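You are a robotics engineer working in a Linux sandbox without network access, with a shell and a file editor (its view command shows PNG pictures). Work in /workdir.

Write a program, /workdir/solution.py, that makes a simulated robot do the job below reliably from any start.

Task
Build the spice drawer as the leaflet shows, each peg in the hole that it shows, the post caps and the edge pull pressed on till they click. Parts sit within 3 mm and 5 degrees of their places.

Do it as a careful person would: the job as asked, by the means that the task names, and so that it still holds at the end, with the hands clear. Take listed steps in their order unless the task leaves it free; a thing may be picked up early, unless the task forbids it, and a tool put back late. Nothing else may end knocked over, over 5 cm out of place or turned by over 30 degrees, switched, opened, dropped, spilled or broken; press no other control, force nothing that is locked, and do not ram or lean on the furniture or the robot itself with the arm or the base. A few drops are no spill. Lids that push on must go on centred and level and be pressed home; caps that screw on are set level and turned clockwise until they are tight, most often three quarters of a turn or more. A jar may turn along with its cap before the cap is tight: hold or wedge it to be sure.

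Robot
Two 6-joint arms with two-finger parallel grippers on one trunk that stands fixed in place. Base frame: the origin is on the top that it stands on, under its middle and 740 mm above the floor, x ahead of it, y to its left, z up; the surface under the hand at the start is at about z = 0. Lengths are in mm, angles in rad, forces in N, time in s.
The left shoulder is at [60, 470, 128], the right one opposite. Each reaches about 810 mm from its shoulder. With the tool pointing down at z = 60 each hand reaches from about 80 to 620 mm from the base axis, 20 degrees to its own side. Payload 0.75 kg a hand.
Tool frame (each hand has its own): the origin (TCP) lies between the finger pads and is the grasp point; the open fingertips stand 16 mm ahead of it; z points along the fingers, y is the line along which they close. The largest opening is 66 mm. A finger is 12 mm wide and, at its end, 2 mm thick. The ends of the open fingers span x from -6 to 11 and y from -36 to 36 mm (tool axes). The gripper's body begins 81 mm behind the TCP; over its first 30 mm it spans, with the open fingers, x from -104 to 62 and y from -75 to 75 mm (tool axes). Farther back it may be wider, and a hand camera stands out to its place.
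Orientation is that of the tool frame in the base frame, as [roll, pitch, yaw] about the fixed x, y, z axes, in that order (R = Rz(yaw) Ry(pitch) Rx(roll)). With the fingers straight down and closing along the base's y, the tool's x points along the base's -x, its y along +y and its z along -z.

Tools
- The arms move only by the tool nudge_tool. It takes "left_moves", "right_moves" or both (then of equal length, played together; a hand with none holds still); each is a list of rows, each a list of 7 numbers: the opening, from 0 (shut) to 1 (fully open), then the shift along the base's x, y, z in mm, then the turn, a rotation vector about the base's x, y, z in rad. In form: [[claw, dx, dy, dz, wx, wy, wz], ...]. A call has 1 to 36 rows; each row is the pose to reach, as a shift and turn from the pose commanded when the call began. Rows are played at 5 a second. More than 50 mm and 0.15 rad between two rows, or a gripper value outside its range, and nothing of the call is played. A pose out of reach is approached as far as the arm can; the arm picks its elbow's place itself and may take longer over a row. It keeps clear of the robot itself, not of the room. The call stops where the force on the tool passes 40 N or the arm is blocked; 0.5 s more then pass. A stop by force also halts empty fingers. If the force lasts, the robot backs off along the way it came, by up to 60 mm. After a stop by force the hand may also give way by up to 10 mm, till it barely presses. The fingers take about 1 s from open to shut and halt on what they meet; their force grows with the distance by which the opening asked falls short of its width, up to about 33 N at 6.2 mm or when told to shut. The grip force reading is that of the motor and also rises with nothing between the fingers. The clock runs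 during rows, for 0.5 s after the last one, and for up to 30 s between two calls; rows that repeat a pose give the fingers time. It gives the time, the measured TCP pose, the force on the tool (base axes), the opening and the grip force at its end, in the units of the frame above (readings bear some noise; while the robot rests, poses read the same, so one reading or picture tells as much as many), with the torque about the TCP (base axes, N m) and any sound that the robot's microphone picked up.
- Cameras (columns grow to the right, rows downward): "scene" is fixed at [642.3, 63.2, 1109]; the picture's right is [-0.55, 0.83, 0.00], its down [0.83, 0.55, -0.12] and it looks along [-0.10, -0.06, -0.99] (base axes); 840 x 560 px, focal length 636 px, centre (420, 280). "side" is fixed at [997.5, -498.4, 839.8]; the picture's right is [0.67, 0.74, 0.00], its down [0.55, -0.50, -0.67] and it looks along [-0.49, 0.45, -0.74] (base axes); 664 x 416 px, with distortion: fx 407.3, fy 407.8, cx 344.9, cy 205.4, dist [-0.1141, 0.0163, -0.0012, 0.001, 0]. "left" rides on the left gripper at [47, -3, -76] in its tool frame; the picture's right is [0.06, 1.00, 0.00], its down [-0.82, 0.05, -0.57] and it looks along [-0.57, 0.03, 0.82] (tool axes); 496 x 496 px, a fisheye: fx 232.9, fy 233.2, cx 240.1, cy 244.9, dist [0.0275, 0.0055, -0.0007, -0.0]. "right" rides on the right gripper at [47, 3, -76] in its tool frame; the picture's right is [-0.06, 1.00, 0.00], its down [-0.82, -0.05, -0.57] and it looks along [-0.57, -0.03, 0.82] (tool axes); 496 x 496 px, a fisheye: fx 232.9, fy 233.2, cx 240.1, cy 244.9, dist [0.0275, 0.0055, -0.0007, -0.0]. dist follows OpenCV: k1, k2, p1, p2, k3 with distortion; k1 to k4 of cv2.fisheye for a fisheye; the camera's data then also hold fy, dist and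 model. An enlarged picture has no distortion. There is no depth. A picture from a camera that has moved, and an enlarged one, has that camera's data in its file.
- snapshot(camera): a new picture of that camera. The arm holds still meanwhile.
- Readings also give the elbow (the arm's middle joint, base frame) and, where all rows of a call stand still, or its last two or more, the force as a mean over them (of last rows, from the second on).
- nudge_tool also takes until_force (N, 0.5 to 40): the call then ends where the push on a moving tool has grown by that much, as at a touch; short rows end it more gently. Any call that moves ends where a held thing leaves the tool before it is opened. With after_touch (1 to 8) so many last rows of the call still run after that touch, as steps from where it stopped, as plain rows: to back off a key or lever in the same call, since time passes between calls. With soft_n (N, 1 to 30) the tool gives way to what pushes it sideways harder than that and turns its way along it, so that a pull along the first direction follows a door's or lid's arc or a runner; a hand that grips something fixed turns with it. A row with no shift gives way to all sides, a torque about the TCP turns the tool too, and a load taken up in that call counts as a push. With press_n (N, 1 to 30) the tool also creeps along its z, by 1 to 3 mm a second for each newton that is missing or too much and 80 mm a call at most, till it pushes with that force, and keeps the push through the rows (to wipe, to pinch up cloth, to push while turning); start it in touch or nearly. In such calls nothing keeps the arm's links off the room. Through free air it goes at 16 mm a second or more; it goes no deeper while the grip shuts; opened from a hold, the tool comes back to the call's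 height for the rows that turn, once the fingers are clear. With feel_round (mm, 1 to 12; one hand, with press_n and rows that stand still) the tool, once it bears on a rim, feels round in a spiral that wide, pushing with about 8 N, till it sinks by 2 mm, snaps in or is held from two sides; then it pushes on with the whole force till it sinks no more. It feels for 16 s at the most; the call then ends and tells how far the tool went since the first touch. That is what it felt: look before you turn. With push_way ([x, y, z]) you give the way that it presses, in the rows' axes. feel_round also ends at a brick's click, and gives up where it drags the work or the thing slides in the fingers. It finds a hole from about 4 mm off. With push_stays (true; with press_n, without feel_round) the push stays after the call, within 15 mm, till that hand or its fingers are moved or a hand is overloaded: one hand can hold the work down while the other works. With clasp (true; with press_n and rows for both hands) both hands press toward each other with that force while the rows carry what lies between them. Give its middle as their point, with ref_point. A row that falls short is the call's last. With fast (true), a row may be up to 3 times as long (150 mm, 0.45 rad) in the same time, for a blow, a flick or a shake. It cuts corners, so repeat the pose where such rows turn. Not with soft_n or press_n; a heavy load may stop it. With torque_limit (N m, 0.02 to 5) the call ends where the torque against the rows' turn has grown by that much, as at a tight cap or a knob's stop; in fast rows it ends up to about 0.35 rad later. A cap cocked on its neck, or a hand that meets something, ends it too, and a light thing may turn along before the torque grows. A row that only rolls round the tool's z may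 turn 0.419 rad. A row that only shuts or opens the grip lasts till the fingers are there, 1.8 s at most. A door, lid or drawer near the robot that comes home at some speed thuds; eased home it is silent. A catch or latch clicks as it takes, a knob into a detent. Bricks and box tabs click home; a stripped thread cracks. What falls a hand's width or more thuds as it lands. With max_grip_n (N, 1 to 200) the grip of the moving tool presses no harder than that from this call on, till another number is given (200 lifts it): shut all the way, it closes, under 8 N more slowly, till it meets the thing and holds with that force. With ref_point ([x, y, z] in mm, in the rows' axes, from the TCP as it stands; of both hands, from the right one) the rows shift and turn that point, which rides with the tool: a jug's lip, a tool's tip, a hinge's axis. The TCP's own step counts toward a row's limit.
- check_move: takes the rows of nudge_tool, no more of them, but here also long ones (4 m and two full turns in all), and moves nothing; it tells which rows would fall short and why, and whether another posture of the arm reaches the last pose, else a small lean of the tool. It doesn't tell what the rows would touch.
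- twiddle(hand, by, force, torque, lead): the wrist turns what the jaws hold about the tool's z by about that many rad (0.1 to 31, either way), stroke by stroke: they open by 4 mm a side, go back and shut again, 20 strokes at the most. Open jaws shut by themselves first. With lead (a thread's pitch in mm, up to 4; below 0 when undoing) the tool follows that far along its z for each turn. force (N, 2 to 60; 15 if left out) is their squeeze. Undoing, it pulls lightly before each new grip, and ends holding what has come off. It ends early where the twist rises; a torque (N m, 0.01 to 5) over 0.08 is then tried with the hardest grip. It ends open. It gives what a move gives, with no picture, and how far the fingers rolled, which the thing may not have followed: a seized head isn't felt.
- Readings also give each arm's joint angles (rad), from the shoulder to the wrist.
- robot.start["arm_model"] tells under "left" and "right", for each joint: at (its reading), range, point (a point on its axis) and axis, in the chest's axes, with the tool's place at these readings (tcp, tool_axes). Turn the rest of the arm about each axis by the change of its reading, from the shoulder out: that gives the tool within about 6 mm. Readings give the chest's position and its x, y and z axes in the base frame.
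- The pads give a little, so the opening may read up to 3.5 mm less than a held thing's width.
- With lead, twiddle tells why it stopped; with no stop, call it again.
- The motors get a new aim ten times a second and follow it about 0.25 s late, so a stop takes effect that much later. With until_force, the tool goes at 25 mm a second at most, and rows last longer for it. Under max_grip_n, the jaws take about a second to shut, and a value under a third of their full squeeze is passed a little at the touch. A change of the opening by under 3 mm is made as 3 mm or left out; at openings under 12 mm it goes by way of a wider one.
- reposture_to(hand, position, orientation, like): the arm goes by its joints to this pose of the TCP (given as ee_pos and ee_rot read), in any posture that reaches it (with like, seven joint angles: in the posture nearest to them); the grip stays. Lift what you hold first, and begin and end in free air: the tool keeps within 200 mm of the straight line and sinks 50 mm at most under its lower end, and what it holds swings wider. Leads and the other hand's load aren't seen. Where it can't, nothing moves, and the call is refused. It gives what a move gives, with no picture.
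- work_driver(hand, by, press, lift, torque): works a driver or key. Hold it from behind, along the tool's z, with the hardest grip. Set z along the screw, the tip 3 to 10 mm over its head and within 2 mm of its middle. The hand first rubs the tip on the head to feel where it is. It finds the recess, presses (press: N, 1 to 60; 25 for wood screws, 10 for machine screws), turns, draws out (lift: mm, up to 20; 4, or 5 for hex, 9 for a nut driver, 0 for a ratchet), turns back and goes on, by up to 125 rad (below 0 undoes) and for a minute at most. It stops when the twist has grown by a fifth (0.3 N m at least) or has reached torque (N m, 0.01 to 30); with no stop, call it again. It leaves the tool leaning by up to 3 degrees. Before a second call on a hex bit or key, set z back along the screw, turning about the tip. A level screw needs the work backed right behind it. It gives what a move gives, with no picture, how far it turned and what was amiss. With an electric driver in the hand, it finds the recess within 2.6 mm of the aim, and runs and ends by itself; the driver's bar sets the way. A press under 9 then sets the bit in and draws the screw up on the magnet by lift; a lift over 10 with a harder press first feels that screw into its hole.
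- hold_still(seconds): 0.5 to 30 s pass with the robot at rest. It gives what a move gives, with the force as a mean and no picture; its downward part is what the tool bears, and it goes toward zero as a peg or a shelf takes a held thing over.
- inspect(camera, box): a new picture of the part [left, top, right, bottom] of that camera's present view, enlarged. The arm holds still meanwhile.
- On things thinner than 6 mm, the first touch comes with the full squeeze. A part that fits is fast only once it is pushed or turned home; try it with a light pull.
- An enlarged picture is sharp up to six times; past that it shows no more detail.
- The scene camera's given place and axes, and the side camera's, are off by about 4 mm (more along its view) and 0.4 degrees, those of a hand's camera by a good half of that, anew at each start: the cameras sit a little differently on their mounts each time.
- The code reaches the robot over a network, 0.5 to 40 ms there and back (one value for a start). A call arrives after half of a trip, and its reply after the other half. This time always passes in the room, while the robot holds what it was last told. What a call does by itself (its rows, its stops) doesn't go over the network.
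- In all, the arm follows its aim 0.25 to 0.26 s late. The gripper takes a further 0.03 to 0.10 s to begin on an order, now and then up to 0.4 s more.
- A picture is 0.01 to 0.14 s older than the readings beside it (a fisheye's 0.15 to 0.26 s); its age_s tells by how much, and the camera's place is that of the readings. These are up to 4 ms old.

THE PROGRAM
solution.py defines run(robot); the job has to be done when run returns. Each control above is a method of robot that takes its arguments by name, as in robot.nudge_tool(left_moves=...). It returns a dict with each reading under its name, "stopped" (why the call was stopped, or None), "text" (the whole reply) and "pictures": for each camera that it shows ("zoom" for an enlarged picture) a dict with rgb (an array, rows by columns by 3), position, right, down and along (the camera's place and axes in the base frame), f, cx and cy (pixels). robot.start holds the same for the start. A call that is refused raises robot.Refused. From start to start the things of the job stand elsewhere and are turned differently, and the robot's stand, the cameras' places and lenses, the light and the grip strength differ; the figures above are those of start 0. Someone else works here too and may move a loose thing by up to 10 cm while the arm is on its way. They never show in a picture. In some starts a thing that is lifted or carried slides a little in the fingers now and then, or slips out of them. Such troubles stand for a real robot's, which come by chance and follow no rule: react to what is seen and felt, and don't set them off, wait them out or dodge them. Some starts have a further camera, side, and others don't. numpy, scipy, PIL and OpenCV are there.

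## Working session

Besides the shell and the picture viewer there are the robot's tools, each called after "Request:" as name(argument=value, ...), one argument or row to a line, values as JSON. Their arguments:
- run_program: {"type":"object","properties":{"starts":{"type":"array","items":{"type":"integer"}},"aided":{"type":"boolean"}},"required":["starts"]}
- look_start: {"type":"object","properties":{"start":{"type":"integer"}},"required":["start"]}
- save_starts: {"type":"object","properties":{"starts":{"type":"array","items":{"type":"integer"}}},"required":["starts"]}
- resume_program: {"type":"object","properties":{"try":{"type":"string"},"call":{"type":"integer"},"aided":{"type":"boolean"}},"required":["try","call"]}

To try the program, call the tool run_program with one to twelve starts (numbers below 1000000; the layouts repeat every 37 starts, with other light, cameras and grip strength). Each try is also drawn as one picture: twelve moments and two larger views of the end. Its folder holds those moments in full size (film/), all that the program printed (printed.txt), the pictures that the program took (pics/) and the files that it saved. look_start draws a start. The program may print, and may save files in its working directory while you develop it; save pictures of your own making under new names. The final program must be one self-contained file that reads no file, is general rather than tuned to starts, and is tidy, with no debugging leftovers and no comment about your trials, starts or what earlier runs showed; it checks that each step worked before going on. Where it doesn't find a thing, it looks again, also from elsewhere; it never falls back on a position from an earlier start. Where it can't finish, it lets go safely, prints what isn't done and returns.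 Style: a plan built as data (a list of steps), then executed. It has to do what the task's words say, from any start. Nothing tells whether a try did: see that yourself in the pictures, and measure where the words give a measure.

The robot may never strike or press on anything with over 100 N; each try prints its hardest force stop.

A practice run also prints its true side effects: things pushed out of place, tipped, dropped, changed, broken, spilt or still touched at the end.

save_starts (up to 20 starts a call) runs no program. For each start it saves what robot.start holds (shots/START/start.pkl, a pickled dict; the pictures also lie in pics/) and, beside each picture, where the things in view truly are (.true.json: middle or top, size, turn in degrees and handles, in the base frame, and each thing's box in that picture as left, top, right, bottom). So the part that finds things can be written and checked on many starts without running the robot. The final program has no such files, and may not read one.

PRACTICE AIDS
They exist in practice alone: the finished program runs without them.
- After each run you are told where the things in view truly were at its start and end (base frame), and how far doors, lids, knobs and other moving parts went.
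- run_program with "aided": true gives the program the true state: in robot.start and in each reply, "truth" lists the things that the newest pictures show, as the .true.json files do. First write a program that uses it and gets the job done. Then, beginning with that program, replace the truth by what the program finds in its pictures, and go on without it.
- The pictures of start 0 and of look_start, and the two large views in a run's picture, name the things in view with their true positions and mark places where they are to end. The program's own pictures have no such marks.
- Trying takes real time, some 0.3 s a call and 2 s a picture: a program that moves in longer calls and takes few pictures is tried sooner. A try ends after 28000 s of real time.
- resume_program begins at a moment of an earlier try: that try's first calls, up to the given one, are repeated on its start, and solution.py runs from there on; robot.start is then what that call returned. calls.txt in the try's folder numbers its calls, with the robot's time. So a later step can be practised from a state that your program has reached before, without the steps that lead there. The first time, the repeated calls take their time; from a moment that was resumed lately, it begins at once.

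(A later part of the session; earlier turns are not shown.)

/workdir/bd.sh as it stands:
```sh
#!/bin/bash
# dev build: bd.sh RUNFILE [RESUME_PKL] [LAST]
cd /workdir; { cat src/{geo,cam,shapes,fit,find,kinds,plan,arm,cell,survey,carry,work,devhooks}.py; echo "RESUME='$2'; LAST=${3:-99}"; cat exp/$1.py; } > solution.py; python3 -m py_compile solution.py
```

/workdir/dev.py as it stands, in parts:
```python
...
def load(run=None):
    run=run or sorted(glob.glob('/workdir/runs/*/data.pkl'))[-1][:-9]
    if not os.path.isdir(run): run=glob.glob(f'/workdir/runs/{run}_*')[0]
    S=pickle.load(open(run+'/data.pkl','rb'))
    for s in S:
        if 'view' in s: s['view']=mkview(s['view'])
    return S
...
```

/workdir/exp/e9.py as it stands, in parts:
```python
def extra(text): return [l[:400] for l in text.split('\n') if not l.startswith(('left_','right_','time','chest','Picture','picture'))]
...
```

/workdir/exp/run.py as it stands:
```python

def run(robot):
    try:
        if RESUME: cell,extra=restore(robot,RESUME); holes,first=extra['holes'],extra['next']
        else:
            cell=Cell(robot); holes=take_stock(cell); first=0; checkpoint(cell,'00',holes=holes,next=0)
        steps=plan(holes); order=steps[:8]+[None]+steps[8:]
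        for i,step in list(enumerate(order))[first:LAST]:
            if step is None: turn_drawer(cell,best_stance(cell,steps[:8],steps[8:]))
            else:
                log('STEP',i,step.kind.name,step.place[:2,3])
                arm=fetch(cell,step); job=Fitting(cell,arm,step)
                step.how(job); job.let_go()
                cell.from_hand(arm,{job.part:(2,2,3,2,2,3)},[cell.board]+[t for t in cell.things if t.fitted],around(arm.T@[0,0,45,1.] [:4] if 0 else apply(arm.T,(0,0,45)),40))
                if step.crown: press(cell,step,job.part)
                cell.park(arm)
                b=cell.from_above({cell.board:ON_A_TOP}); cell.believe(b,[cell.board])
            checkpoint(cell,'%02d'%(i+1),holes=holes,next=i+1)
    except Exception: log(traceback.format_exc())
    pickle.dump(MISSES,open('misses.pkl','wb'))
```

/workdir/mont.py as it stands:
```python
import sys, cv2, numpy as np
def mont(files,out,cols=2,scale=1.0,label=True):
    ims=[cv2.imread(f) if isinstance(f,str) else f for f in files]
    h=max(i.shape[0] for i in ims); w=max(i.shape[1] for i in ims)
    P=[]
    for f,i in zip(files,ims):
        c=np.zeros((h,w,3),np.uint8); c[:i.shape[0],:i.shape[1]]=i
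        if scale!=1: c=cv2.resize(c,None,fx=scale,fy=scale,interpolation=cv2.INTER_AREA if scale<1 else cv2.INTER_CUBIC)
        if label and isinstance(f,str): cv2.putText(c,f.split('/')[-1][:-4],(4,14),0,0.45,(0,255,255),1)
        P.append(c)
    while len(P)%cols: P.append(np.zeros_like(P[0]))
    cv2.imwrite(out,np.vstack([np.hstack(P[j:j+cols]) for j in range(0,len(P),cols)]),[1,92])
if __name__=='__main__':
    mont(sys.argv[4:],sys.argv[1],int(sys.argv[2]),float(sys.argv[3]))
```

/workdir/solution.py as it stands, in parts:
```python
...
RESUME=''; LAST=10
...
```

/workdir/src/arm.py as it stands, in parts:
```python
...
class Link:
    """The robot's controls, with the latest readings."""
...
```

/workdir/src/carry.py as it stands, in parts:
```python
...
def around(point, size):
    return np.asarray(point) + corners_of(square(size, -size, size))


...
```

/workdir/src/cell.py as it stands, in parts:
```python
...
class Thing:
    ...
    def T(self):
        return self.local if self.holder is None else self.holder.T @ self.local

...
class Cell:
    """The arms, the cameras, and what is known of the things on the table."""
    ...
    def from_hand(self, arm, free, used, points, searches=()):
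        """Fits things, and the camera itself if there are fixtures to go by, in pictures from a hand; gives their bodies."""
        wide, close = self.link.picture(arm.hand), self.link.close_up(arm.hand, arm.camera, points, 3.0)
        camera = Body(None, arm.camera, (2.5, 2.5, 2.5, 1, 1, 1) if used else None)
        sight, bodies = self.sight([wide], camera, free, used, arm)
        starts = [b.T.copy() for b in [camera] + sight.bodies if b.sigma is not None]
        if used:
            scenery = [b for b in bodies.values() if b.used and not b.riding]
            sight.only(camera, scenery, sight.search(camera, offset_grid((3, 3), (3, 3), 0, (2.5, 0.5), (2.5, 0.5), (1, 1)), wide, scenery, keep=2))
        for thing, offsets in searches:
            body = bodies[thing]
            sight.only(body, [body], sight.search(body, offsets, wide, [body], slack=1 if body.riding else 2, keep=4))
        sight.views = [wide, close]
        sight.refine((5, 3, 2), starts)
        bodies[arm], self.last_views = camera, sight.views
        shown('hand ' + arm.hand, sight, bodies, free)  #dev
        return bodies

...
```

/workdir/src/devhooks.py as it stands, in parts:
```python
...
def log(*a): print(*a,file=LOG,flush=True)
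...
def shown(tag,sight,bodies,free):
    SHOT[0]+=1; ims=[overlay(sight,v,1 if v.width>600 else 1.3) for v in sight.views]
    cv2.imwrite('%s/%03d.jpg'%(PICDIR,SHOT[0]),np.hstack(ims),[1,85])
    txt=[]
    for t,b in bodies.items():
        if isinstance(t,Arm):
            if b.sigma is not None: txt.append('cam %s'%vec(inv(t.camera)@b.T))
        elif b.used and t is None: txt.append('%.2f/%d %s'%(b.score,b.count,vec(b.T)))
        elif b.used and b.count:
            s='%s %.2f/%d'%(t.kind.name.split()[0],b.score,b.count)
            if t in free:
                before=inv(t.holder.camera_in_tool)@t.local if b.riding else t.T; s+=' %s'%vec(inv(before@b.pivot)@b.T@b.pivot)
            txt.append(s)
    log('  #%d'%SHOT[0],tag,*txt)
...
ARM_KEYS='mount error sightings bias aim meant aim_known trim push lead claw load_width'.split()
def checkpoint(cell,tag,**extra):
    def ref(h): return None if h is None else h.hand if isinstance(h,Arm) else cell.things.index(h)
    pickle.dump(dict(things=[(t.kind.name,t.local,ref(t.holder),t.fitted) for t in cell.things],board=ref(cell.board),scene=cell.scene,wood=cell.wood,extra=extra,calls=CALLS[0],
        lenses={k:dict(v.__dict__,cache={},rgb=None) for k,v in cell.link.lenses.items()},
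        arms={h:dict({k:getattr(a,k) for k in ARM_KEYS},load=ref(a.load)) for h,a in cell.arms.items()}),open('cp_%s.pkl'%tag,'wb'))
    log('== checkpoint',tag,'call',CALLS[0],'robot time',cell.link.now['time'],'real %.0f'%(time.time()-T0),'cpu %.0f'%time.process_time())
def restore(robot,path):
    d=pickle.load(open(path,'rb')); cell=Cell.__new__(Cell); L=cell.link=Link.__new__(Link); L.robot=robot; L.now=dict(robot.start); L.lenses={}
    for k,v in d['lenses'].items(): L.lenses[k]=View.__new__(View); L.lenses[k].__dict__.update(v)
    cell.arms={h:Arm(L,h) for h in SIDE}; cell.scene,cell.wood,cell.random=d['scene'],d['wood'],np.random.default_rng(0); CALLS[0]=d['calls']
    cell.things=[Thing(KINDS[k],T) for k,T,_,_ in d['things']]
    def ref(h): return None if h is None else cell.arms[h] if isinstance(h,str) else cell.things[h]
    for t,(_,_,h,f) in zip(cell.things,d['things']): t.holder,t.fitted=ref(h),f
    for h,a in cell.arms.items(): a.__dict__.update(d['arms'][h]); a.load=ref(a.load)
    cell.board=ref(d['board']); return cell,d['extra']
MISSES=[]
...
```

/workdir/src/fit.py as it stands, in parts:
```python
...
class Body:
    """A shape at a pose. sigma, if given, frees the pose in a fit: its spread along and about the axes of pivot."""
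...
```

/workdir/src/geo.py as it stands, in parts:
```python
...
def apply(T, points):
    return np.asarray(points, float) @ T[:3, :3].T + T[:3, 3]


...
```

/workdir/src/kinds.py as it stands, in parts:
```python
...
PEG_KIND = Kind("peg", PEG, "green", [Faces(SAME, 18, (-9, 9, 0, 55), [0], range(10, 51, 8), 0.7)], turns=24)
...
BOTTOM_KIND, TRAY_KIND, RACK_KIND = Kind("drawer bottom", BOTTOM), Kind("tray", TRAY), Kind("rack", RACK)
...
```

```bash
cd /workdir && cat > /tmp/s.py <<'EOF'
import sys,cv2,glob,numpy as np
from dev import sheet
run=glob.glob('/workdir/runs/%s*'%sys.argv[1])[0]
ims=[cv2.imread('%s/seen/%03d.jpg'%(run,int(n))) for n in sys.argv[2:]]
w=max(i.shape[1] for i in ims); out=np.vstack([np.pad(i,((0,0),(0,w-i.shape[1]),(0,0))) for i in ims])
k=min(1,1100/w); cv2.imwrite('/workdir/v/a.jpg',cv2.resize(out,None,fx=k,fy=k,interpolation=cv2.INTER_AREA),[1,88])
EOF
./py /tmp/s.py 023 33 34; sed -n '/STEP 6/,$p' runs/023_start0/log.txt | cut -c1-220 | sed -e 's/drawer //' | grep -v "above" | tail -n +10
```

```text
   rub [0.6 1.3 5.5] tilt [ 0.6 -0.2  0.2] F [ 0.8  0.1 -1.3] call 217
   home [1.  0.8 1.1] tilt [-0.2 -0.2  0.1] F [0.1 1.1 8.7] call 218
  #54 hand left 0.90/221 post 0.85/396 [-0.  -1.8 -0.6 -0.5  0.3  0.2] peg 0.05/279 peg 0.69/78 cam [ 0.7 -1.   0.5 -0.2 -0.3 -0.2]
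== checkpoint 07 call 225 robot time 395.0 real 403 cpu 29
STEP 7 post [ 108. -128.]
 route 3.7 [404.4 246.4  18.9] [('l', array([ 0. ,  4.8, 25.7]), 'h-90 p0.92 r0'), ('r', array([-0. , -5.2, 75. ]), 'h90 p1.05 r0')]
  #56 hand left 0.75/123 rack 0.59/65 tray 0.93/259 post 0.93/452 [-0.1 -0.5  0.3 -0.3 -0.1 -0.3] cam [-1.3 -0.8  0.9 -0.1 -0.1  0. ]
  #57 hand left 0.62/55 rack 0.62/47 tray 0.97/254 post 0.93/477 [-0.1 -0.   0.3 -0.3  0.2 -0.8] cam [ 0.4  0.  -0.3 -0.   0.2 -0.1]
  closed l 21.1 off [ 1.4 -1.4 -0.5  0.2  0.2 -0.3] F 33.0
  #58 hand left post 0.82/650 [-0.1  0.1 -0.5  0.2  1.7 -0.3]
  #59 hand right post 0.90/330 [ 0.1  0.1 -0.8 -0.7 -0.6 -0.6]
  #60 hand right post 0.85/321 [-0.2  0.5  0.3  0.1  0.3 -0.2]
  closed r 21.1 off [ 0.5 -0.4 -0.6 -0.1  0.2 -0. ] F 33.0
  #61 hand right 0.84/311 post 0.58/22 post 0.91/307 [ 0.   0.1  1.4  0.1  0.6 -0.3] peg 0.67/25 peg 0.78/83 peg 0.21/41 peg 0.80/81 cam [-0.6  0.   1.8  0.2 -0.1  0.3]
   look [-0.3  2.  26.1] tilt [-0.8  0.1  0.2] F [ 0.2 -0.9  0.5] call 257
   near [-1.4 -1.2 14. ] tilt [-0.5  0.3  0.1] F [-0.3  1.   0.1] call 258
   rub [ 0.4  0.6 13.2] tilt [ 0.2 -0.1 -0. ] F [-0.9  0.1  2.6] call 259
   rub [-0.4  0.6  8.5] tilt [-0.1 -0.2 -0.1] F [9.1 2.7 0.3] call 260
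   home [-0.5  1.7 -0.2] tilt [ 0.5  0.1 -0.4] F [-1.9 -0.6  8.3] call 261
  #62 hand right 0.92/257 post 0.94/27 post 0.88/297 [-0.5  0.6 -0.2 -1.4 -0.   0.2] post 0.85/45 peg 0.87/59 peg 0.79/81 peg 0.33/92 peg 0.78/107 cam [-0.2 -0.1  0.3 -0.1  0.1 -0. ]
== checkpoint 08 call 268 robot time 461.1 real 477 cpu 33
  stance ribbed side panel 115 0.06423611111111112 0.06423611111111112 0.06423611111111112
  stance plain side panel 114 0.1465944444444444 0.1465944444444444 0.1465944444444444
  stance oak front panel 116 inf 0.8408861106633807 0.9739684452141956
  stance back panel 115 0.3666895502982678 0.2961805555555555 0.45321053510705406
  stance long divider 112 1.4215419094001793 0.10396978083233772 1.2862189602265592
  stance short divider 116 0.013611111111111112 0.013611111111111112 0.013611111111111112
  stance short divider 115 0.23091607102204575 0.013611111111111112 0.02576781403599601
  stance cap 118 1.573039052658106 1.5246439909297058 1.5826091118500953
  stance cap 118 1.58990800870386 1.4587969722598138 1.4752859356399322
  stance cap 117 2.0155266520905637 1.573039052658101 2.0567436845560416
  stance cap 117 1.7428900285338411 1.583041315941752 1.5917504333938903
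  stance edge pull 115 inf 1.2101050750072035 1.6047789856994341
  stance [-19.8 -12.3  -0.   -0.    0.  -18. ] 5.689604570386835 10.0
 hold left [-108.  128.   -0.] 0.0005289999999999987
  #64 hand left 0.76/277 tray 0.82/157 post 0.90/255 [-0.3 -0.  -2.4 -0.3  0.5 -0.1] cam [-0.1 -1.9  1.2 -0.2  0.   0.2]
  #65 hand left 0.80/262 tray 0.86/131 post 0.85/284 [ 0.1  0.1 -1.6  0.2  0.3 -0.1] cam [ 0.8  0.8 -0.7  0.2 -0.4 -0.4]
 hold right [-108. -128.    0.] 0.0005289999999999987
  #66 hand right 0.94/229 rack 0.79/134 tray 0.89/36 post 0.89/254 [-0.1 -0.2 -0.3  0.  -0.3 -0.2] cam [-0.3  0.2 -0.8  0.1 -0.  -0. ]
  #67 hand right 0.94/225 rack 0.80/92 tray 0.90/32 post 0.88/284 [-0.4 -0.3 -0.2 -0.2  0.1 -0. ] cam [-0.1  0.2 -0.2  0.1  0.1 -0. ]
  turned [ 2.1 -2.8  0.   0.   0.   2.7]
  turned [ 0.8 -0.7  0.  -0.   0.  -0. ]
  turned [ 0.3  4.6 -0.   0.  -0.   0.1]
== checkpoint 09 call 299 robot time 514.5 real 570 cpu 37
STEP 9 ribbed side panel [   0. -128.]
 route 0.1 [ 479.1 -339.4    8.9] [('r', array([-2.3,  0. , 55.5]), 'h0 p0.39 r1')]
  #69 hand right 0.85/53 rack 0.74/614 ribbed 0.94/646 [-0.4 -0.3  3.8  0.2 -0.1  0.2] tray 0.51/22 cam [ 1.2  1.5 -2.3  0.3 -0.5 -0.5]
  ribs ribbed side panel [39.6  1.4]
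  #70 hand right 0.65/54 rack 0.73/575 ribbed 0.90/508 [-0.4 -0.2  0.3 -0.1  0.4 -0. ] cam [ 0.2  0.4  0.   0.1 -0.1 -0. ]
  closed r 5.3 off [-1.2  0.8 -1.   0.2 -0.2 -0.1] F 33.0
  #71 hand right 0.90/88 ribbed 0.75/645 [-0.9 -0.1  1.  -0.1  0.5 -0.1] post 0.80/33 post 0.74/35 post 0.82/61 peg 0.09/43 peg 0.69/51 cam [ 0.7 -0.1 -0.3  0.1 -0.2 -0. ]
   look [ 0.8 -0.5 91.3] tilt [ 0.3 -2.9  0.1] F [ 1.4  2.2 -0.7] call 314
   near [ 1.1 -1.  81.9] tilt [-0.4 -2.7  0.1] F [-0.3 -1.5 -1.6] call 315
   rub [ 0.4 -1.5 73.5] tilt [-0.7 -2.5 -0.1] F [-1.   0.4 -0.3] call 316
  #72 hand right 0.90/104 ribbed 0.75/632 [ 1.2  0.2 -1.8  0.1  0.4  0.1] post 0.91/44 post 0.70/60 post 0.84/31 peg 0.15/46 peg 0.65/54 cam [ 0.2 -0.7  0.7  0.1 -0.1 -0.2]
   look [-1.3 -0.8 70.4] tilt [-0.3 -2.8  0.1] F [ 3.1  3.  -0.8] call 319
   near2 [-1.5 -0.5 80.4] tilt [-0.3 -2.8  0.1] F [ 3.1  3.  -0.8] call 319
   rub [-3.6 -2.  74.6] tilt [-0.8 -1.3 -0.1] F [-2.1 -2.7 -1.4] call 320
  #73 hand right 0.91/107 ribbed 0.75/624 [-0.3 -0.   0.7 -0.1  0.2 -0.1] post 0.93/50 post 0.85/66 post 0.84/23 peg 0.12/46 peg 0.63/54 cam [ 0.1  0.6 -0.5  0.  -0.  -0. ]
   look [-0.8 -0.5 69.9] tilt [-0.4 -0.7 -0. ] F [-2.8 -2.2 -1.8] call 323
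   home [-0.8  0.2  1.4] tilt [-0.1 -0.  -0.2] F [-1.1  0.2  9.6] call 324
  #74 hand right 0.88/218 ribbed 0.87/578 [-0.2 -0.   0.1  0.2 -0.1 -0. ] post 0.86/180 post 0.83/49 post 0.71/11 peg 0.74/33 peg 0.12/44 peg 0.73/116 cam [-0.2 -0.6 -0.4 -0.3  0.2  0.1]
   look [-0.9  0.   2.1] tilt [-0.1  0.3 -0.1] F [-1.1  0.2  9.6] call 326
  #75 hand right 0.88/290 ribbed 0.93/650 [-0.4 -0.7  1.6 -0.3 -0.3 -0. ] post 0.89/161 post 0.85/147 peg 0.03/18 peg 0.50/59 cam [-0.4  0.5  0.2  0.1  0.1 -0. ]
== checkpoint 10 call 333 robot time 563.3 real 643 cpu 43
```

View /workdir/v/a.jpg

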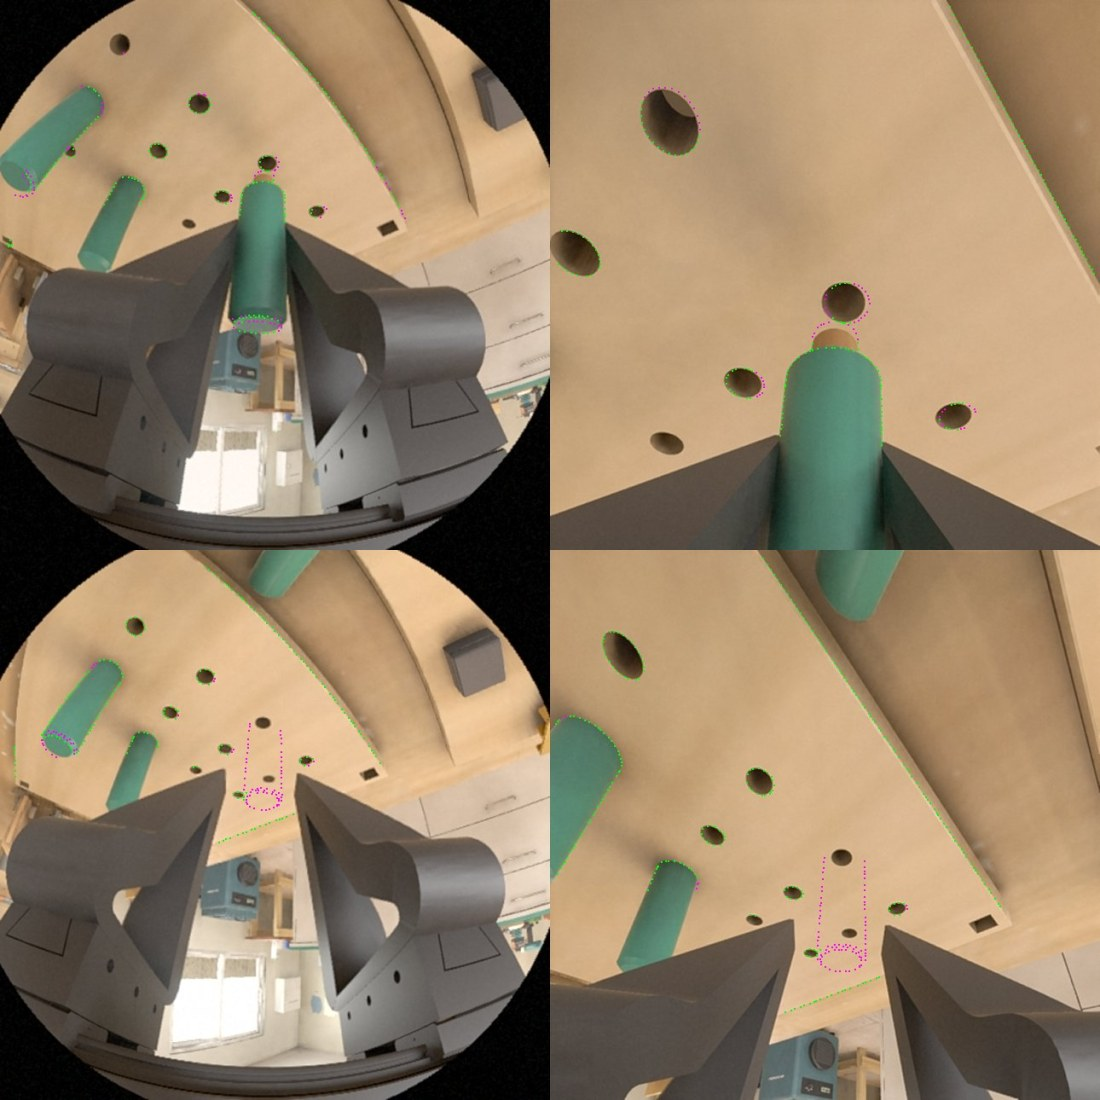

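```bash
cd /workdir && ls runs/023_start0/pics | grep -v json | sed -n 30,60p | tr '\n' ' '; cat > /tmp/c.py <<'EOF'
from dev import *
ims=[]
for n in (23,28,33,38):
    im=cv2.imread('runs/023_start0/seen/%03d.jpg'%n); h=im.shape[0]; ims.append(im[h//4:, h+h//4:h+3*h//4])
cv2.imwrite('v/a.jpg',np.hstack(ims),[1,92])
EOF
./py /tmp/c.py
```

```text
053_left.png 054_zoom.png 065_left.png 066_zoom.png 076_left.png 077_zoom.png 080_zoom.png 084_left.png 085_zoom.png 087_left.png 088_zoom.png 097_left.png 098_zoom.png 107_left.png 108_zoom.png 111_zoom.png 114_left.png 115_zoom.png 117_left.png 118_zoom.png 127_left.png 128_zoom.png 137_left.png 138_zoom.png 141_zoom.png 144_left.png 145_zoom.png 147_left.png 148_zoom.png 157_left.png 158_zoom.png 
```

View /workdir/v/a.jpg

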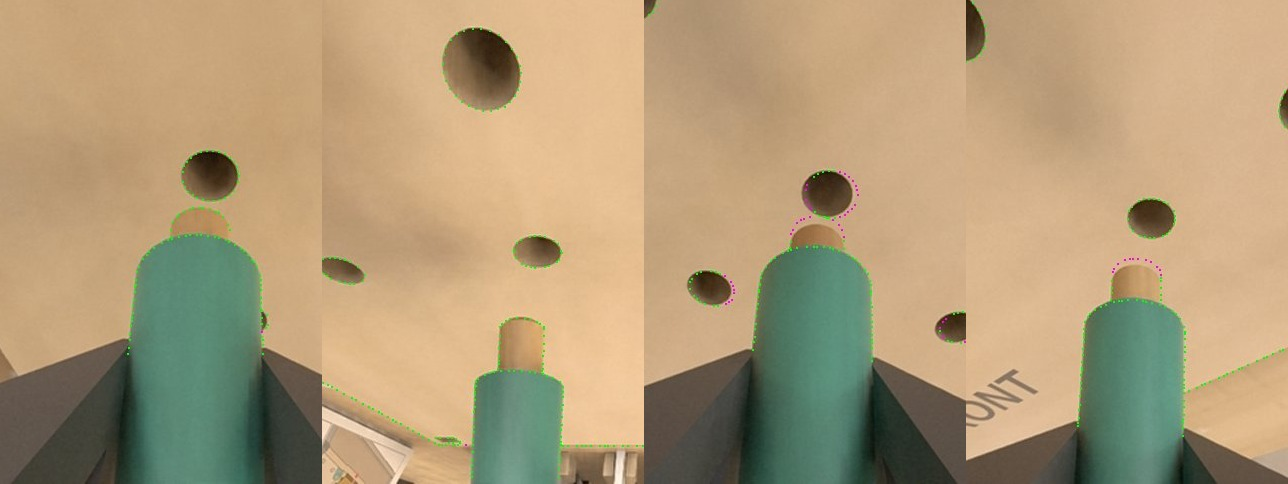

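```bash
cd /workdir && df -h . | tail -1 && python3 - <<'EOF'
s=open('src/devhooks.py').read()
a=s.index('def checkpoint('); b=s.index('def restore(')
s=s[:a]+'''def snapshot_state(cell):
    def ref(h): return None if h is None else h.hand if isinstance(h,Arm) else cell.things.index(h)
    return dict(things=[(t.kind.name,t.local,ref(t.holder),t.fitted) for t in cell.things],board=ref(cell.board),scene=cell.scene,wood=cell.wood,calls=CALLS[0],
        now={k:v for k,v in cell.link.now.items() if k not in('pictures','text','arm_model','truth')},
        lenses={k:dict(v.__dict__,cache={},rgb=None) for k,v in cell.link.lenses.items()},
        arms={h:dict({k:getattr(a,k) for k in ARM_KEYS},load=ref(a.load)) for h,a in cell.arms.items()})
def checkpoint(cell,tag,**extra):
    pickle.dump(dict(snapshot_state(cell),extra=extra),open('cp_%s.pkl'%tag,'wb'))
    log('== checkpoint',tag,'call',CALLS[0],'robot time',cell.link.now['time'],'real %.0f'%(time.time()-T0),'cpu %.0f'%time.process_time())
def dump(cell,arm,views,free,used,searches):
    if os.environ.get('DEVLOG'): return
    import hashlib; ix=cell.things.index
    pickle.dump(dict(snapshot_state(cell),hand=arm.hand,views=[dict(v.__dict__,cache={},rgb=hashlib.md5(np.ascontiguousarray(v.rgb).tobytes()).hexdigest()) for v in views],
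        free={ix(t):s for t,s in free.items()},used=[ix(t) for t in used],searches=[(ix(t),np.abs(o).max(0)) for t,o in searches]),open('%s/%03d.pkl'%(PICDIR,SHOT[0]+1),'wb'))
'''+s[b:]
s=s.replace("d=pickle.load(open(path,'rb')); cell=Cell.__new__(Cell); L=cell.link=Link.__new__(Link); L.robot=robot; L.now=dict(robot.start); L.lenses={}",
"d=pickle.load(open(path,'rb')); cell=Cell.__new__(Cell); L=cell.link=Link.__new__(Link); L.robot=robot; L.now=dict(robot.start if robot else d['now']); L.lenses={}")
s=s.replace("return cell,d['extra']","return cell,d.get('extra',d)")
s=s.replace("""            s='%s %.2f/%d'%(t.kind.name.split()[0],b.score,b.count)
""","""            s='%s %.2f/%d'%(t.kind.name.split()[0],b.score,b.count)
            if t not in free and t.kind is not BOTTOM_KIND and (b.score>.4 or b.count<40): continue
""")
open('src/devhooks.py','w').write(s)
s=open('src/cell.py').read()
s=s.replace("""        camera = Body(None, arm.camera, (2.5""","""        dump(self, arm, [wide, close], free, used, searches)  #dev
        camera = Body(None, arm.camera, (2.5""")
open('src/cell.py','w').write(s)
s=open('exp/run.py').read()
s=s.replace("around(arm.T@[0,0,45,1.] [:4] if 0 else apply(arm.T,(0,0,45)),40)","around(apply(arm.T,(0,0,45)),40)")
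s=s.replace("holes,first=extra['holes'],extra['next']","holes,first=extra['holes'],extra['next']\n        if RESUME and '023_' in RESUME: cell.things.remove([t for t in cell.things if t.kind is PEG_KIND and abs(t.local[1,3]-98)<1][0])\n        if RESUME: pass")
open('exp/run.py','w').write(s)
EOF
./bd.sh run /workdir/runs/023_start0/cp_10.pkl 16
```

```text
/dev/vda        252G  2.5G   79G   3% /
```

Request:
resume_program(
  try="023_start0",
  call=333,
)

```text
start 0: the program ran to its end; ended at 967 s after 278 calls; force stops 0; side effects: none; picture: runs/024_start0/film.png
truly, at the start (base frame, mm): drawer bottom middle [489.0, -21.0, 11.0], turned 89.0 degrees; corner post middle [401.0, 197.0, 52.0], turned 91.0 degrees; corner post middle [401.0, 251.0, 52.0], turned 91.0 degrees; corner post middle [401.0, 305.0, 52.0], turned 91.0 degrees; corner post middle [400.0, 359.0, 52.0], turned 91.0 degrees; jar peg middle [304.0, 250.0, 34.0], turned 107.0 degrees; jar peg middle [471.0, 251.0, 41.0], turned 90.0 degrees; jar peg middle [471.0, 305.0, 41.0], turned 90.0 degrees; jar peg middle [619.0, 429.0, 34.0], turned -92.0 degrees; short divider middle [625.0, -410.0, 36.0], turned 90.0 degrees; short divider middle [625.0, -260.0, 36.0], turned 90.0 degrees; long divider middle [572.0, -335.0, 36.0], turned 90.0 degrees; plain side panel middle [525.0, -335.0, 44.0], turned 90.0 degrees; ribbed side panel middle [477.0, -335.0, 44.0], turned 90.0 degrees; back panel middle [427.0, -335.0, 44.0], turned 90.0 degrees; oak front panel middle [372.0, -335.0, 44.0], turned 90.0 degrees
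truly, at the end (base frame, mm): drawer bottom middle [471.0, -28.0, 11.0], turned 71.0 degrees; corner post middle [409.0, 128.0, 55.0], turned -109.0 degrees; corner post middle [532.0, -185.0, 55.0], turned 71.0 degrees; corner post middle [327.0, -115.0, 55.0], turned -19.0 degrees; corner post middle [614.0, 58.0, 55.0], turned 161.0 degrees; jar peg middle [543.0, -21.0, 44.0], turned 128.0 degrees; jar peg middle [429.0, 53.0, 44.0], turned -123.0 degrees; jar peg middle [459.0, 7.0, 44.0], turned 71.0 degrees; jar peg middle [448.0, 156.0, 22.0], turned 22.0 degrees; short divider middle [417.0, -78.0, 49.0], turned 71.0 degrees; short divider middle [484.0, -100.0, 49.0], turned 71.0 degrees; long divider middle [469.0, -29.0, 49.0], turned 161.0 degrees; plain side panel middle [512.0, 93.0, 57.0], turned 161.0 degrees; ribbed side panel middle [431.0, -147.0, 57.0], turned 161.0 degrees; back panel middle [371.0, 6.0, 57.0], turned 72.0 degrees; oak front panel middle [571.0, -62.0, 57.0], turned 71.0 degrees
```

```bash
cd /workdir && cut -c1-170 runs/024_start0/log.txt | sed -e 's/drawer //' -e 's/ F \[.*//' -e 's/hand //' | grep -v "above\|  #"; grep "  #" runs/024_start0/log.txt | cut -c1-170 | sed -e 's/drawer //' -e 's/hand //'| grep -v above | awk '{print}' | tail -32
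```

```text
STEP 10 plain side panel [  0. 128.]
 route 2.8 [ 529.3 -339.1    8.9] [('r', array([-28.2,   0. ,  54.2]), 'h-0 p0.79 r1'), ('l', array([15. ,  0. , 55.2]), 'h180 p0.52 r1')]
  closed r 5.3 off [ 0.2  0.4 -0.4  0.  -0.  -0.3] F 32.9
  closed l 5.3 off [-2.1 -0.4  0.5 -0.1 -0.2  0.3] F 33.1
   look [ 1.7  0.3 86.3] tilt [ 0.1  2.5 -0.3]
   near [-1.3  2.1 82.1] tilt [ 0.1  2.9 -0.2]
   rub [-0.8  1.2 73.7] tilt [-0.1  2.3  0. ]
   look [ 1.9  1.1 72.7] tilt [-0.1  3.1  0.3]
   near2 [ 2.2 -0.1 83.8] tilt [-0.1  3.1  0.3]
   rub [ 4.6  0.1 75.3] tilt [-0.   1.1 -0.2]
   look [ 1.5  0.1 69.6] tilt [ 0.3  0.8 -0.1]
   home [ 3.2  0.3 -0.4] tilt [-0.2 -0.5  0.1]
   look [2.9 0.3 5.4] tilt [ 0.1 -1.4  0. ]
== checkpoint 11 call 387 robot time 657.8 real 681 cpu 7
STEP 11 oak front panel [108.   0.]
 route 1.7 [ 378.9 -339.3    8.9] [('r', array([-52.2,   0. ,  64.7]), 'h0 p0.79 r1')]
  ribs oak front panel [24.8 -4.6]
  closed r 15.5 off [ 0.2  0.7 -1.   0.   0.1 -0.2] F 32.6
   look [ 3.5 -1.5 90.6] tilt [-0.1 -3.6  0.2]
   near [ 1.5 -1.  83.9] tilt [-0.  -2.6 -0.2]
   rub [ 1.   0.4 75.8] tilt [ 0.1 -2.2  0.1]
   look [-2.4 -0.9 78.7] tilt [-0.6 -1.6 -0.3]
   near2 [-2.5 -2.1 85.1] tilt [-0.6 -1.6 -0.3]
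   rub [-2.2  0.7 78.7] tilt [-0.1 -1.4  0.1]
   rub [-3.8 -0.6 76.4] tilt [-0.  -0.9 -0.1]
   look [-1.3 -0.7 74.4] tilt [-0.5 -0.2 -0.3]
   home [-1.6 -1.4  3.3] tilt [ 0.1 -0.2  0.1]
   look [-1.5 -0.9  2.8] tilt [-0.   0.4 -0.1]
== checkpoint 12 call 422 robot time 707.5 real 762 cpu 13
STEP 12 back panel [-108.    0.]
 route 0.9 [ 429.1 -339.2    8.9] [('r', array([15. ,  0. , 68.2]), 'h180 p0.52 r1')]
  ribs back panel [ 37.6 -11.2]
  closed r 5.3 off [-0.   0.5 -0.8 -0.2  0.2 -0.1] F 33.1
   look [-0.5  0.7 92.7] tilt [-0.4  0.7  0.4]
   near [-1.5  0.9 82.2] tilt [0.1 2.3 0. ]
   rub [ 0.2 -0.7 76.9] tilt [0.  2.  0.1]
   look [ 2.8 -0.  75.8] tilt [0.1 0.5 0.1]
   near2 [ 2.8 -0.7 78.2] tilt [0.1 0.5 0.1]
   rub [ 6.9 -1.9 74. ] tilt [-0.3  0.7  0.1]
   look [ 0.3 -4.  71.4] tilt [-0.5  0.3 -0.6]
   home [ 0.7 -3.1 -1.9] tilt [-0.4 -0.   0. ]
   look [-3.4 -2.1 -8. ] tilt [-0.7  4.9 -0.4]
== checkpoint 13 call 456 robot time 756.8 real 839 cpu 20
STEP 13 long divider [-2.5  0. ]
 route 3.9 [ 579.3 -339.3    9. ] [('r', array([-3. ,  0. , 39.2]), 'h0 p0.52 r1'), ('l', array([63. ,  0. , 52.2]), 'h180 p0.52 r0')]
  ribs long divider [33.4 10.7]
  closed r 5.0 off [ 1.   1.  -3.1  0.  -0.  -0.1] F 33.3
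  closed l 5.0 off [ 2.2  0.1 -0.8 -0.1  0.3  0.2] F 33.1
   look [ 1.1  0.8 77.8] tilt [ 0.  -3.5 -0.4]
   near [ 1.9  0.  73.4] tilt [ 0.1 -2.8 -0.2]
   rub [ 4.8 -2.9 67.7] tilt [-0.3 -3.2  0.3]
   rub [ 3.4 -2.3 65.8] tilt [-0.4 -3.3  0.3]
   look [-2.9  1.2 65.4] tilt [ 0.1 -2.4  0.1]
   near2 [-3.1  1.6 73.9] tilt [ 0.1 -2.4  0.1]
   rub [-0.8  0.5 66.3] tilt [-0.1 -2.2  0.3]
   look [-1.3  0.4 59.4] tilt [-0.2 -0.7 -0.1]
   near [ 1.8  0.6 55.8] tilt [-0.1 -2.7 -0. ]
   rub [ 3.7 -2.6 45.1] tilt [-0.5 -3.4  0.2]
   look [-2.9 -0.5 47. ] tilt [ 0.  -2.6  0.4]
   near2 [-3.1  0.8 56.2] tilt [ 0.  -2.6  0.4]
   rub [-0.7 -0.7 47.2] tilt [-0.5 -2.4  0.1]
   look [-1.4 -0.3 42.1] tilt [-0.3 -0.6  0.1]
   home [ 0.1 -0.5  9. ] tilt [-0.2  0.1 -0. ]
   look [ 0.8 -1.2 15.9] tilt [-0.2  2.  -0.2]
== checkpoint 14 call 517 robot time 838.1 real 979 cpu 29
STEP 14 short divider [-35. -64.]
 route 3.4 [ 629.5 -413.8    9. ] [('r', array([ 9. , -0. , 46.2]), 'h-0 p0.52 r1')]
  closed r 4.7 off [ 1.7  1.  -3.  -0.3 -0.  -0.1] F 33.7
   look [ 2.1 -2.5 79.5] tilt [-0.1 -8.3  0.4]
   near [ 1.3  0.4 72.7] tilt [ 0.1 -5.   0. ]
   rub [-0.   1.4 63.3] tilt [ 0.2 -4.1  0.2]
   look [-2.  -0.4 63.8] tilt [ 0.1 -5.5 -0.1]
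   near2 [-2.5 -0.6 75.3] tilt [ 0.1 -5.5 -0.1]
   rub [-3.8  2.6 65.1] tilt [ 0.3 -2.1  0.2]
   look [-0.1  1.5 61.2] tilt [-0.2 -0.5  0. ]
   near [ 2.  -0.4 56.5] tilt [-0.  -4.4 -0.2]
   rub [-0.5  0.1 51.8] tilt [ 0.1 -4.3  0.2]
   rub [-1.9  0.4 46.4] tilt [ 0.3 -3.7  0.1]
   look [-1.7 -0.4 46.8] tilt [-0.1 -3.9  0.4]
   near2 [-2.   0.5 55. ] tilt [-0.1 -3.9  0.4]
   rub [-3.1  0.3 50.5] tilt [ 0.2 -2.6  0. ]
   rub [-3.2  1.  50.1] tilt [ 0.2 -2.4  0.3]
   rub [-3.4  0.2 49.4] tilt [ 0.1 -2.3 -0. ]
   look [-0.4  0.1 43.3] tilt [-0.2 -0.5 -0.2]
   home [-1.1  0.1 12.5] tilt [-0.1 -0.1 -0.1]
   look [-2.4 -0.6 13.3] tilt [0.2 0.1 0.1]
== checkpoint 15 call 563 robot time 901.4 real 1109 cpu 38
STEP 15 short divider [ 35. -64.]
 route 2.3 [ 629.2 -264.5    9. ] [('r', array([-4.2,  0. , 45.2]), 'h-0 p0.79 r1')]
  closed r 4.7 off [ 3.3  1.5 -3.6 -0.1  0.  -0.4] F 32.8
   look [-2.3 -1.4 84.6] tilt [0.5 5.  0.5]
   near [-1.5 -0.4 72.7] tilt [-0.   4.8  0.1]
   rub [-4.5  4.8 62.5] tilt [0.8 5.7 0.5]
   look [-0.3 -0.5 65.8] tilt [0.2 5.3 0.3]
   near2 [ 0.2 -1.2 77.1] tilt [0.2 5.3 0.3]
   rub [-0.5  1.4 64.7] tilt [0.5 3.7 0.1]
   look [ 1.3 -0.9 61.7] tilt [-0.   0.9  0.1]
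   near [-1.4 -0.4 56.2] tilt [ 0.1  4.9 -0. ]
   rub [-0.6  0.2 54.4] tilt [0.1 4.3 0. ]
   rub [-2.5  0.5 53.8] tilt [0.1 4.9 0.3]
   rub [-2.3  0.3 53.6] tilt [ 0.   4.8 -0. ]
   rub [-3.4  2.1 52.4] tilt [0.2 4.9 0.3]
   rub [-4.7 -1.1 48.1] tilt [ 0.3  5.4 -0.2]
   look [-3.  -0.7 47. ] tilt [-0.   3.1  0.1]
   near2 [-2.8 -1.  53.5] tilt [-0.   3.1  0.1]
   rub [-2.9 -1.2 50.1] tilt [ 0.5  3.5 -0.1]
   rub [-3.3 -1.5 48.7] tilt [ 0.7  3.7 -0.2]
   look [-2.2 -1.2 38.7] tilt [0.2 0.4 0.1]
   home [-2.8 -1.5  9.1] tilt [ 0.   0.1 -0.1]
   look [-3.3 -0.9  9.6] tilt [-0.3 -0.8 -0.6]
== checkpoint 16 call 611 robot time 967.0 real 1249 cpu 47
  #25 right 0.79/168 back 0.82/338 [-0.3  0.1 -2.6 -0.5  4.8  0.7] cam [ 2.3  0.7 -0.7  0.  -0.2 -0.5]
  #26 right 0.84/286 back 0.88/648 [ 1.7  0.1  7.5 -0.2 -0.3 -0. ] cam [-0.2 -0.   1.1  0.2 -0.   0.1]
  #28 right 0.65/36 long 0.78/668 [ 0.7 -0.2  2.6  0.6  0.2  0.1] cam [ 3.9 -1.7 -1.8 -0.  -0.9 -0.6]
  #29 right 0.86/29 long 0.87/718 [-0.6 -0.   2.2  0.2  0.2 -0. ] cam [ 1.  -0.3 -0.6 -0.1  0.   0.1]
  #30 right long 0.84/495 [ 0.7  0.2  0.4 -0.1  2.3  0.1]
  #31 left long 0.79/495 [-0.2 -1.3  1.2 -0.5 -2.1 -0.7]
  #32 left long 0.79/330 [-0.2 -0.3 -0.3 -0.3 -0.4  0. ]
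  #33 left 0.68/71 long 0.86/325 [0.3 0.  1.6 0.2 0.4 0.1] cam [ 0.1  2.2  0.7  0.3 -0.  -0. ]
  #34 left 0.75/43 long 0.86/324 [ 0.  -0.   0.1 -0.1  0.1 -0. ] cam [-0.5  0.1 -0.2  0.1  0.1 -0. ]
  #35 left 0.76/44 long 0.85/325 [ 0.  -0.   0.  -0.2  0.1  0.1] cam [ 0.4  0.5  0.7  0.2 -0.1  0. ]
  #36 left 0.76/57 long 0.85/329 [-0.  -0.  -0.  -0.2  0.1 -0. ] cam [ 0.3 -0.2 -0.3 -0.  -0.1 -0.1]
  #37 left 0.66/77 long 0.84/315 [-0.1  0.   0.1 -0.3 -0.1  0.1] cam [-0.2  0.4  0.4  0.2  0.2 -0. ]
  #38 left 0.82/62 long 0.85/222 [ 1.1 -0.  -0.2 -0.3 -1.   0.1] cam [ 1.7 -0.2 -1.9 -0.9 -0.4 -0.2]
  #39 left 0.82/226 long 0.91/264 [-0.5 -0.9  1.2 -1.  -0.1 -0. ] cam [-2.   1.   1.6  0.7  0.1  0.2]
  #41 right short 0.87/372 [ 0.9  0.5 -0.9 -0.6 -0.  -0.3] cam [ 1.8 -1.6 -3.1  0.  -0.1 -0.1]
  #42 right short 0.88/328 [-1.5 -0.3  2.4  0.2 -0.2  0. ] cam [ 0.8 -0.   0.5  0.1 -0.2 -0.1]
  #43 right 0.75/50 short 0.89/157 [-0.5  0.1 -1.5 -0.2  3.4 -0.2] cam [ 2.3  0.8  0.1  0.1 -0.5 -0.4]
  #44 right 0.73/52 short 0.90/173 [-0.4  0.  -1.3  0.1  2.   0.2] cam [-0.2 -1.1 -0.7 -0.5 -0.   0.1]
  #45 right 0.71/59 short 0.93/158 [ 0.  -0.1  0.   0.1  0.   0. ] cam [-0.5  0.   0.2  0.   0.2  0.1]
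  #46 right 0.71/56 short 0.94/159 [-0.   0.  -0.   0.  -0.1 -0. ] cam [ 0.  -0.5 -0.  -0.1 -0.   0. ]
  #47 right 0.76/63 short 0.92/156 [ 0.  -0.   0.2 -0.1 -0.2  0.1] cam [ 0.   0.3  0.4  0.1  0.  -0. ]
  #48 right 0.69/47 short 0.90/137 [ 0.1  0.   0.3  0.1 -0.7 -0.1] cam [ 0.9  2.1 -0.5  0.4 -0.2 -0.1]
  #49 right 0.51/135 short 0.91/344 [-0.5  0.4  2.5  0.1 -0.2  0. ] cam [-0.5 -1.5 -0.1 -0.3  0.1  0.1]
  #51 right 0.74/125 short 0.70/414 [0.5 0.2 0.4 0.8 1.5 0.3] cam [ 2.8 -5.1 -2.2 -0.7 -0.4 -0.2]
  #52 right 0.79/131 short 0.81/440 [-0.4 -0.3  0.1  0.2  0.6 -0.1] cam [ 1.5  0.4  0.5  0.2 -0.4 -0.1]
  #53 right 0.74/127 short 0.91/333 [ 2.8  0.2 -2.4  0.  -0.7 -0.3] cam [ 2.7  1.1  0.9  0.4 -0.8 -0.5]
  #54 right 0.77/122 short 0.93/328 [-1.3  0.1 -3.   0.  -1.2 -0. ] cam [ 0.9 -0.1  0.2 -0.  -0.  -0.1]
  #55 right 0.73/116 short 0.91/330 [ 1.3  0.   0.8  0.  -0.1 -0. ] cam [ 0.3 -0.2 -0.6 -0.1  0.  -0.1]
  #56 right 0.41/136 short 0.92/305 [-1.9 -0.1  0.7  0.2  2.2 -0.2] peg 0.26/215 cam [-1.3 -0.1 -1.1 -0.4  0.2  0.2]
  #57 right 0.43/131 short 0.91/294 [-0.6  0.   0.8  0.   0.9  0. ] peg 0.32/193 peg 0.37/203 cam [-0.5 -0.5 -0.3 -0.2  0.2  0. ]
  #58 right 0.64/59 short 0.90/203 [-0.5  0.1  0.3  0.2  0.6 -0.2] cam [-2.1  1.4 -0.3  0.3  0.4  0.7]
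  #59 right 0.60/74 ribbed 0.39/87 short 0.94/234 [-0.4  0.   1.4 -0.  -0.2 -0.6] cam [ 1.3 -1.9  0.4 -0.3 -0.2 -0.5]
```

```bash
cd /workdir && head -2 runs/024_start0/calls.txt; tail -2 runs/024_start0/calls.txt; ./bd.sh run /workdir/runs/024_start0/cp_16.pkl
```

```text
1 5.4 s nudge_tool
2 6.1 s reposture_to
610 967.0 s nudge_tool
611 967.0 s inspect
```

Request:
resume_program(
  try="024_start0",
  call=611,
)

```text
start 0: the program ran to its end; ended at 1025 s after 23 calls; force stops 0; side effects: dr cap2 is still touched; picture: runs/025_start0/film.png
truly, at the start (base frame, mm): drawer bottom middle [489.0, -21.0, 11.0], turned 89.0 degrees; corner post middle [401.0, 197.0, 52.0], turned 91.0 degrees; corner post middle [401.0, 251.0, 52.0], turned 91.0 degrees; corner post middle [401.0, 305.0, 52.0], turned 91.0 degrees; corner post middle [400.0, 359.0, 52.0], turned 91.0 degrees; jar peg middle [304.0, 250.0, 34.0], turned 107.0 degrees; jar peg middle [471.0, 251.0, 41.0], turned 90.0 degrees; jar peg middle [471.0, 305.0, 41.0], turned 90.0 degrees; jar peg middle [619.0, 429.0, 34.0], turned -92.0 degrees; short divider middle [625.0, -410.0, 36.0], turned 90.0 degrees; short divider middle [625.0, -260.0, 36.0], turned 90.0 degrees; long divider middle [572.0, -335.0, 36.0], turned 90.0 degrees; plain side panel middle [525.0, -335.0, 44.0], turned 90.0 degrees; ribbed side panel middle [477.0, -335.0, 44.0], turned 90.0 degrees; back panel middle [427.0, -335.0, 44.0], turned 90.0 degrees; oak front panel middle [372.0, -335.0, 44.0], turned 90.0 degrees
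truly, at the end (base frame, mm): drawer bottom middle [471.0, -28.0, 11.0], turned 71.0 degrees; corner post middle [408.0, 129.0, 56.0], turned -109.0 degrees; corner post middle [532.0, -185.0, 55.0], turned 71.0 degrees; corner post middle [326.0, -115.0, 55.0], turned -19.0 degrees; corner post middle [614.0, 59.0, 55.0], turned 161.0 degrees; jar peg middle [543.0, -21.0, 44.0], turned 128.0 degrees; jar peg middle [429.0, 53.0, 44.0], turned -123.0 degrees; jar peg middle [459.0, 7.0, 44.0], turned 71.0 degrees; jar peg middle [448.0, 156.0, 22.0], turned 22.0 degrees; short divider middle [417.0, -78.0, 49.0], turned 71.0 degrees; short divider middle [484.0, -100.0, 49.0], turned 71.0 degrees; long divider middle [469.0, -30.0, 49.0], turned 162.0 degrees; plain side panel middle [513.0, 93.0, 57.0], turned 161.0 degrees; ribbed side panel middle [431.0, -148.0, 57.0], turned 161.0 degrees; back panel middle [369.0, 6.0, 57.0], turned 71.0 degrees; oak front panel middle [571.0, -62.0, 57.0], turned 71.0 degrees
```

```bash
cd /workdir && cut -c1-230 $(./last)log.txt | sed -e 's/drawer //' -e 's/hand //' | grep -v "above" | head -70
```

```text
STEP 16 cap [-108.  128.]
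 route 4.1 [543.9 301.4  26.8] [('l', array([-0. , -1. , 11.2]), 'h-90 p0.52 r0')]
  #1 left 0.75/36 cap 0.96/180 [ 0.2  2.6  2.3 -0.4 -0.1  0. ] cam [-1.3 -1.2 -0.4 -0.  -0.  -0.1]
  #2 left 0.79/82 cap 0.95/172 [ 0.2 -0.5 -0.3 -0.1 -0.1  0.1] cam [0.3 0.8 1.  0.2 0.1 0. ]
  closed l 27.6 off [ 0.5  0.8 -0.7 -0.1  0.1 -0.1] F 32.7
  #3 left 0.79/136 cap 0.83/262 [ 0.7  0.4 -2.2  0.4  2.1 -0.1] cam [ 1.1  0.4 -1.2 -0.1 -0.3 -0.3]
   look [ 1.3  2.8 23.9] tilt [ 2.   0.6 -0.4] F [ 0.5 -0.5  0.8] call 626
   near [ 0.8 -0.2 12.4] tilt [-0.3  0.3  0.5] F [-0.8  1.4  9.4] call 627
   rub [ 0.6 -0.2 12.4] tilt [-0.5 -0.3  0.3] F [ 0.8  1.3 14.3] call 628
   rub [ 0.8 -0.8 12.3] tilt [-0.4 -0.4  0.2] F [ 2.3 -0.9  7.8] call 629
   rub [ 1.3 -1.5 12.2] tilt [-0.4 -0.2 -0. ] F [ 2.7 -1.1  6.4] call 630
   rub [ 0.1 -1.5 12.2] tilt [-0.3 -0.7 -0.2] F [ 4.4 -2.8  4.8] call 631
   rub [ 0.3 -2.5 12.3] tilt [-0.4 -0.7  0.1] F [ 4.5 -3.2  4.4] call 632
   rub [ 0.2 -3.  12.7] tilt [-0.3 -0.8 -0. ] F [ 3.8 -3.2  5.7] call 634
Traceback (most recent call last):
  File "solution.py", line 2042, in run
    step.how(job); job.let_go()
    ~~~~~~~~^^^^^
  File "solution.py", line 1823, in push_in
    job.rub(nose, at(0, 0, ledge), [[at(radius * p.real, radius * p.imag) for p in ring] + [SAME] for radius in (1.5, 3, 4.5, 6, 8)])
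    ~~~~~~~^^^^^^^^^^^^^^^^^^^^^^^^^^^^^^^^^^^^^^^^^^^^^^^^^^^^^^^^^^^^^^^^^^^^^^^^^^^^^^^^^^^^^^^^^^^^^^^^^^^^^^^^^^^^^^^^^^^^^^^^^^
  File "solution.py", line 1799, in rub
    raise Trouble(f"the {self.part.kind.name} didn't find its way in")
<run_path>.Trouble: the cap didn't find its way in
```

```bash
cd /workdir && ./py /tmp/s.py 025 2 3
```

```text
(no output)
```

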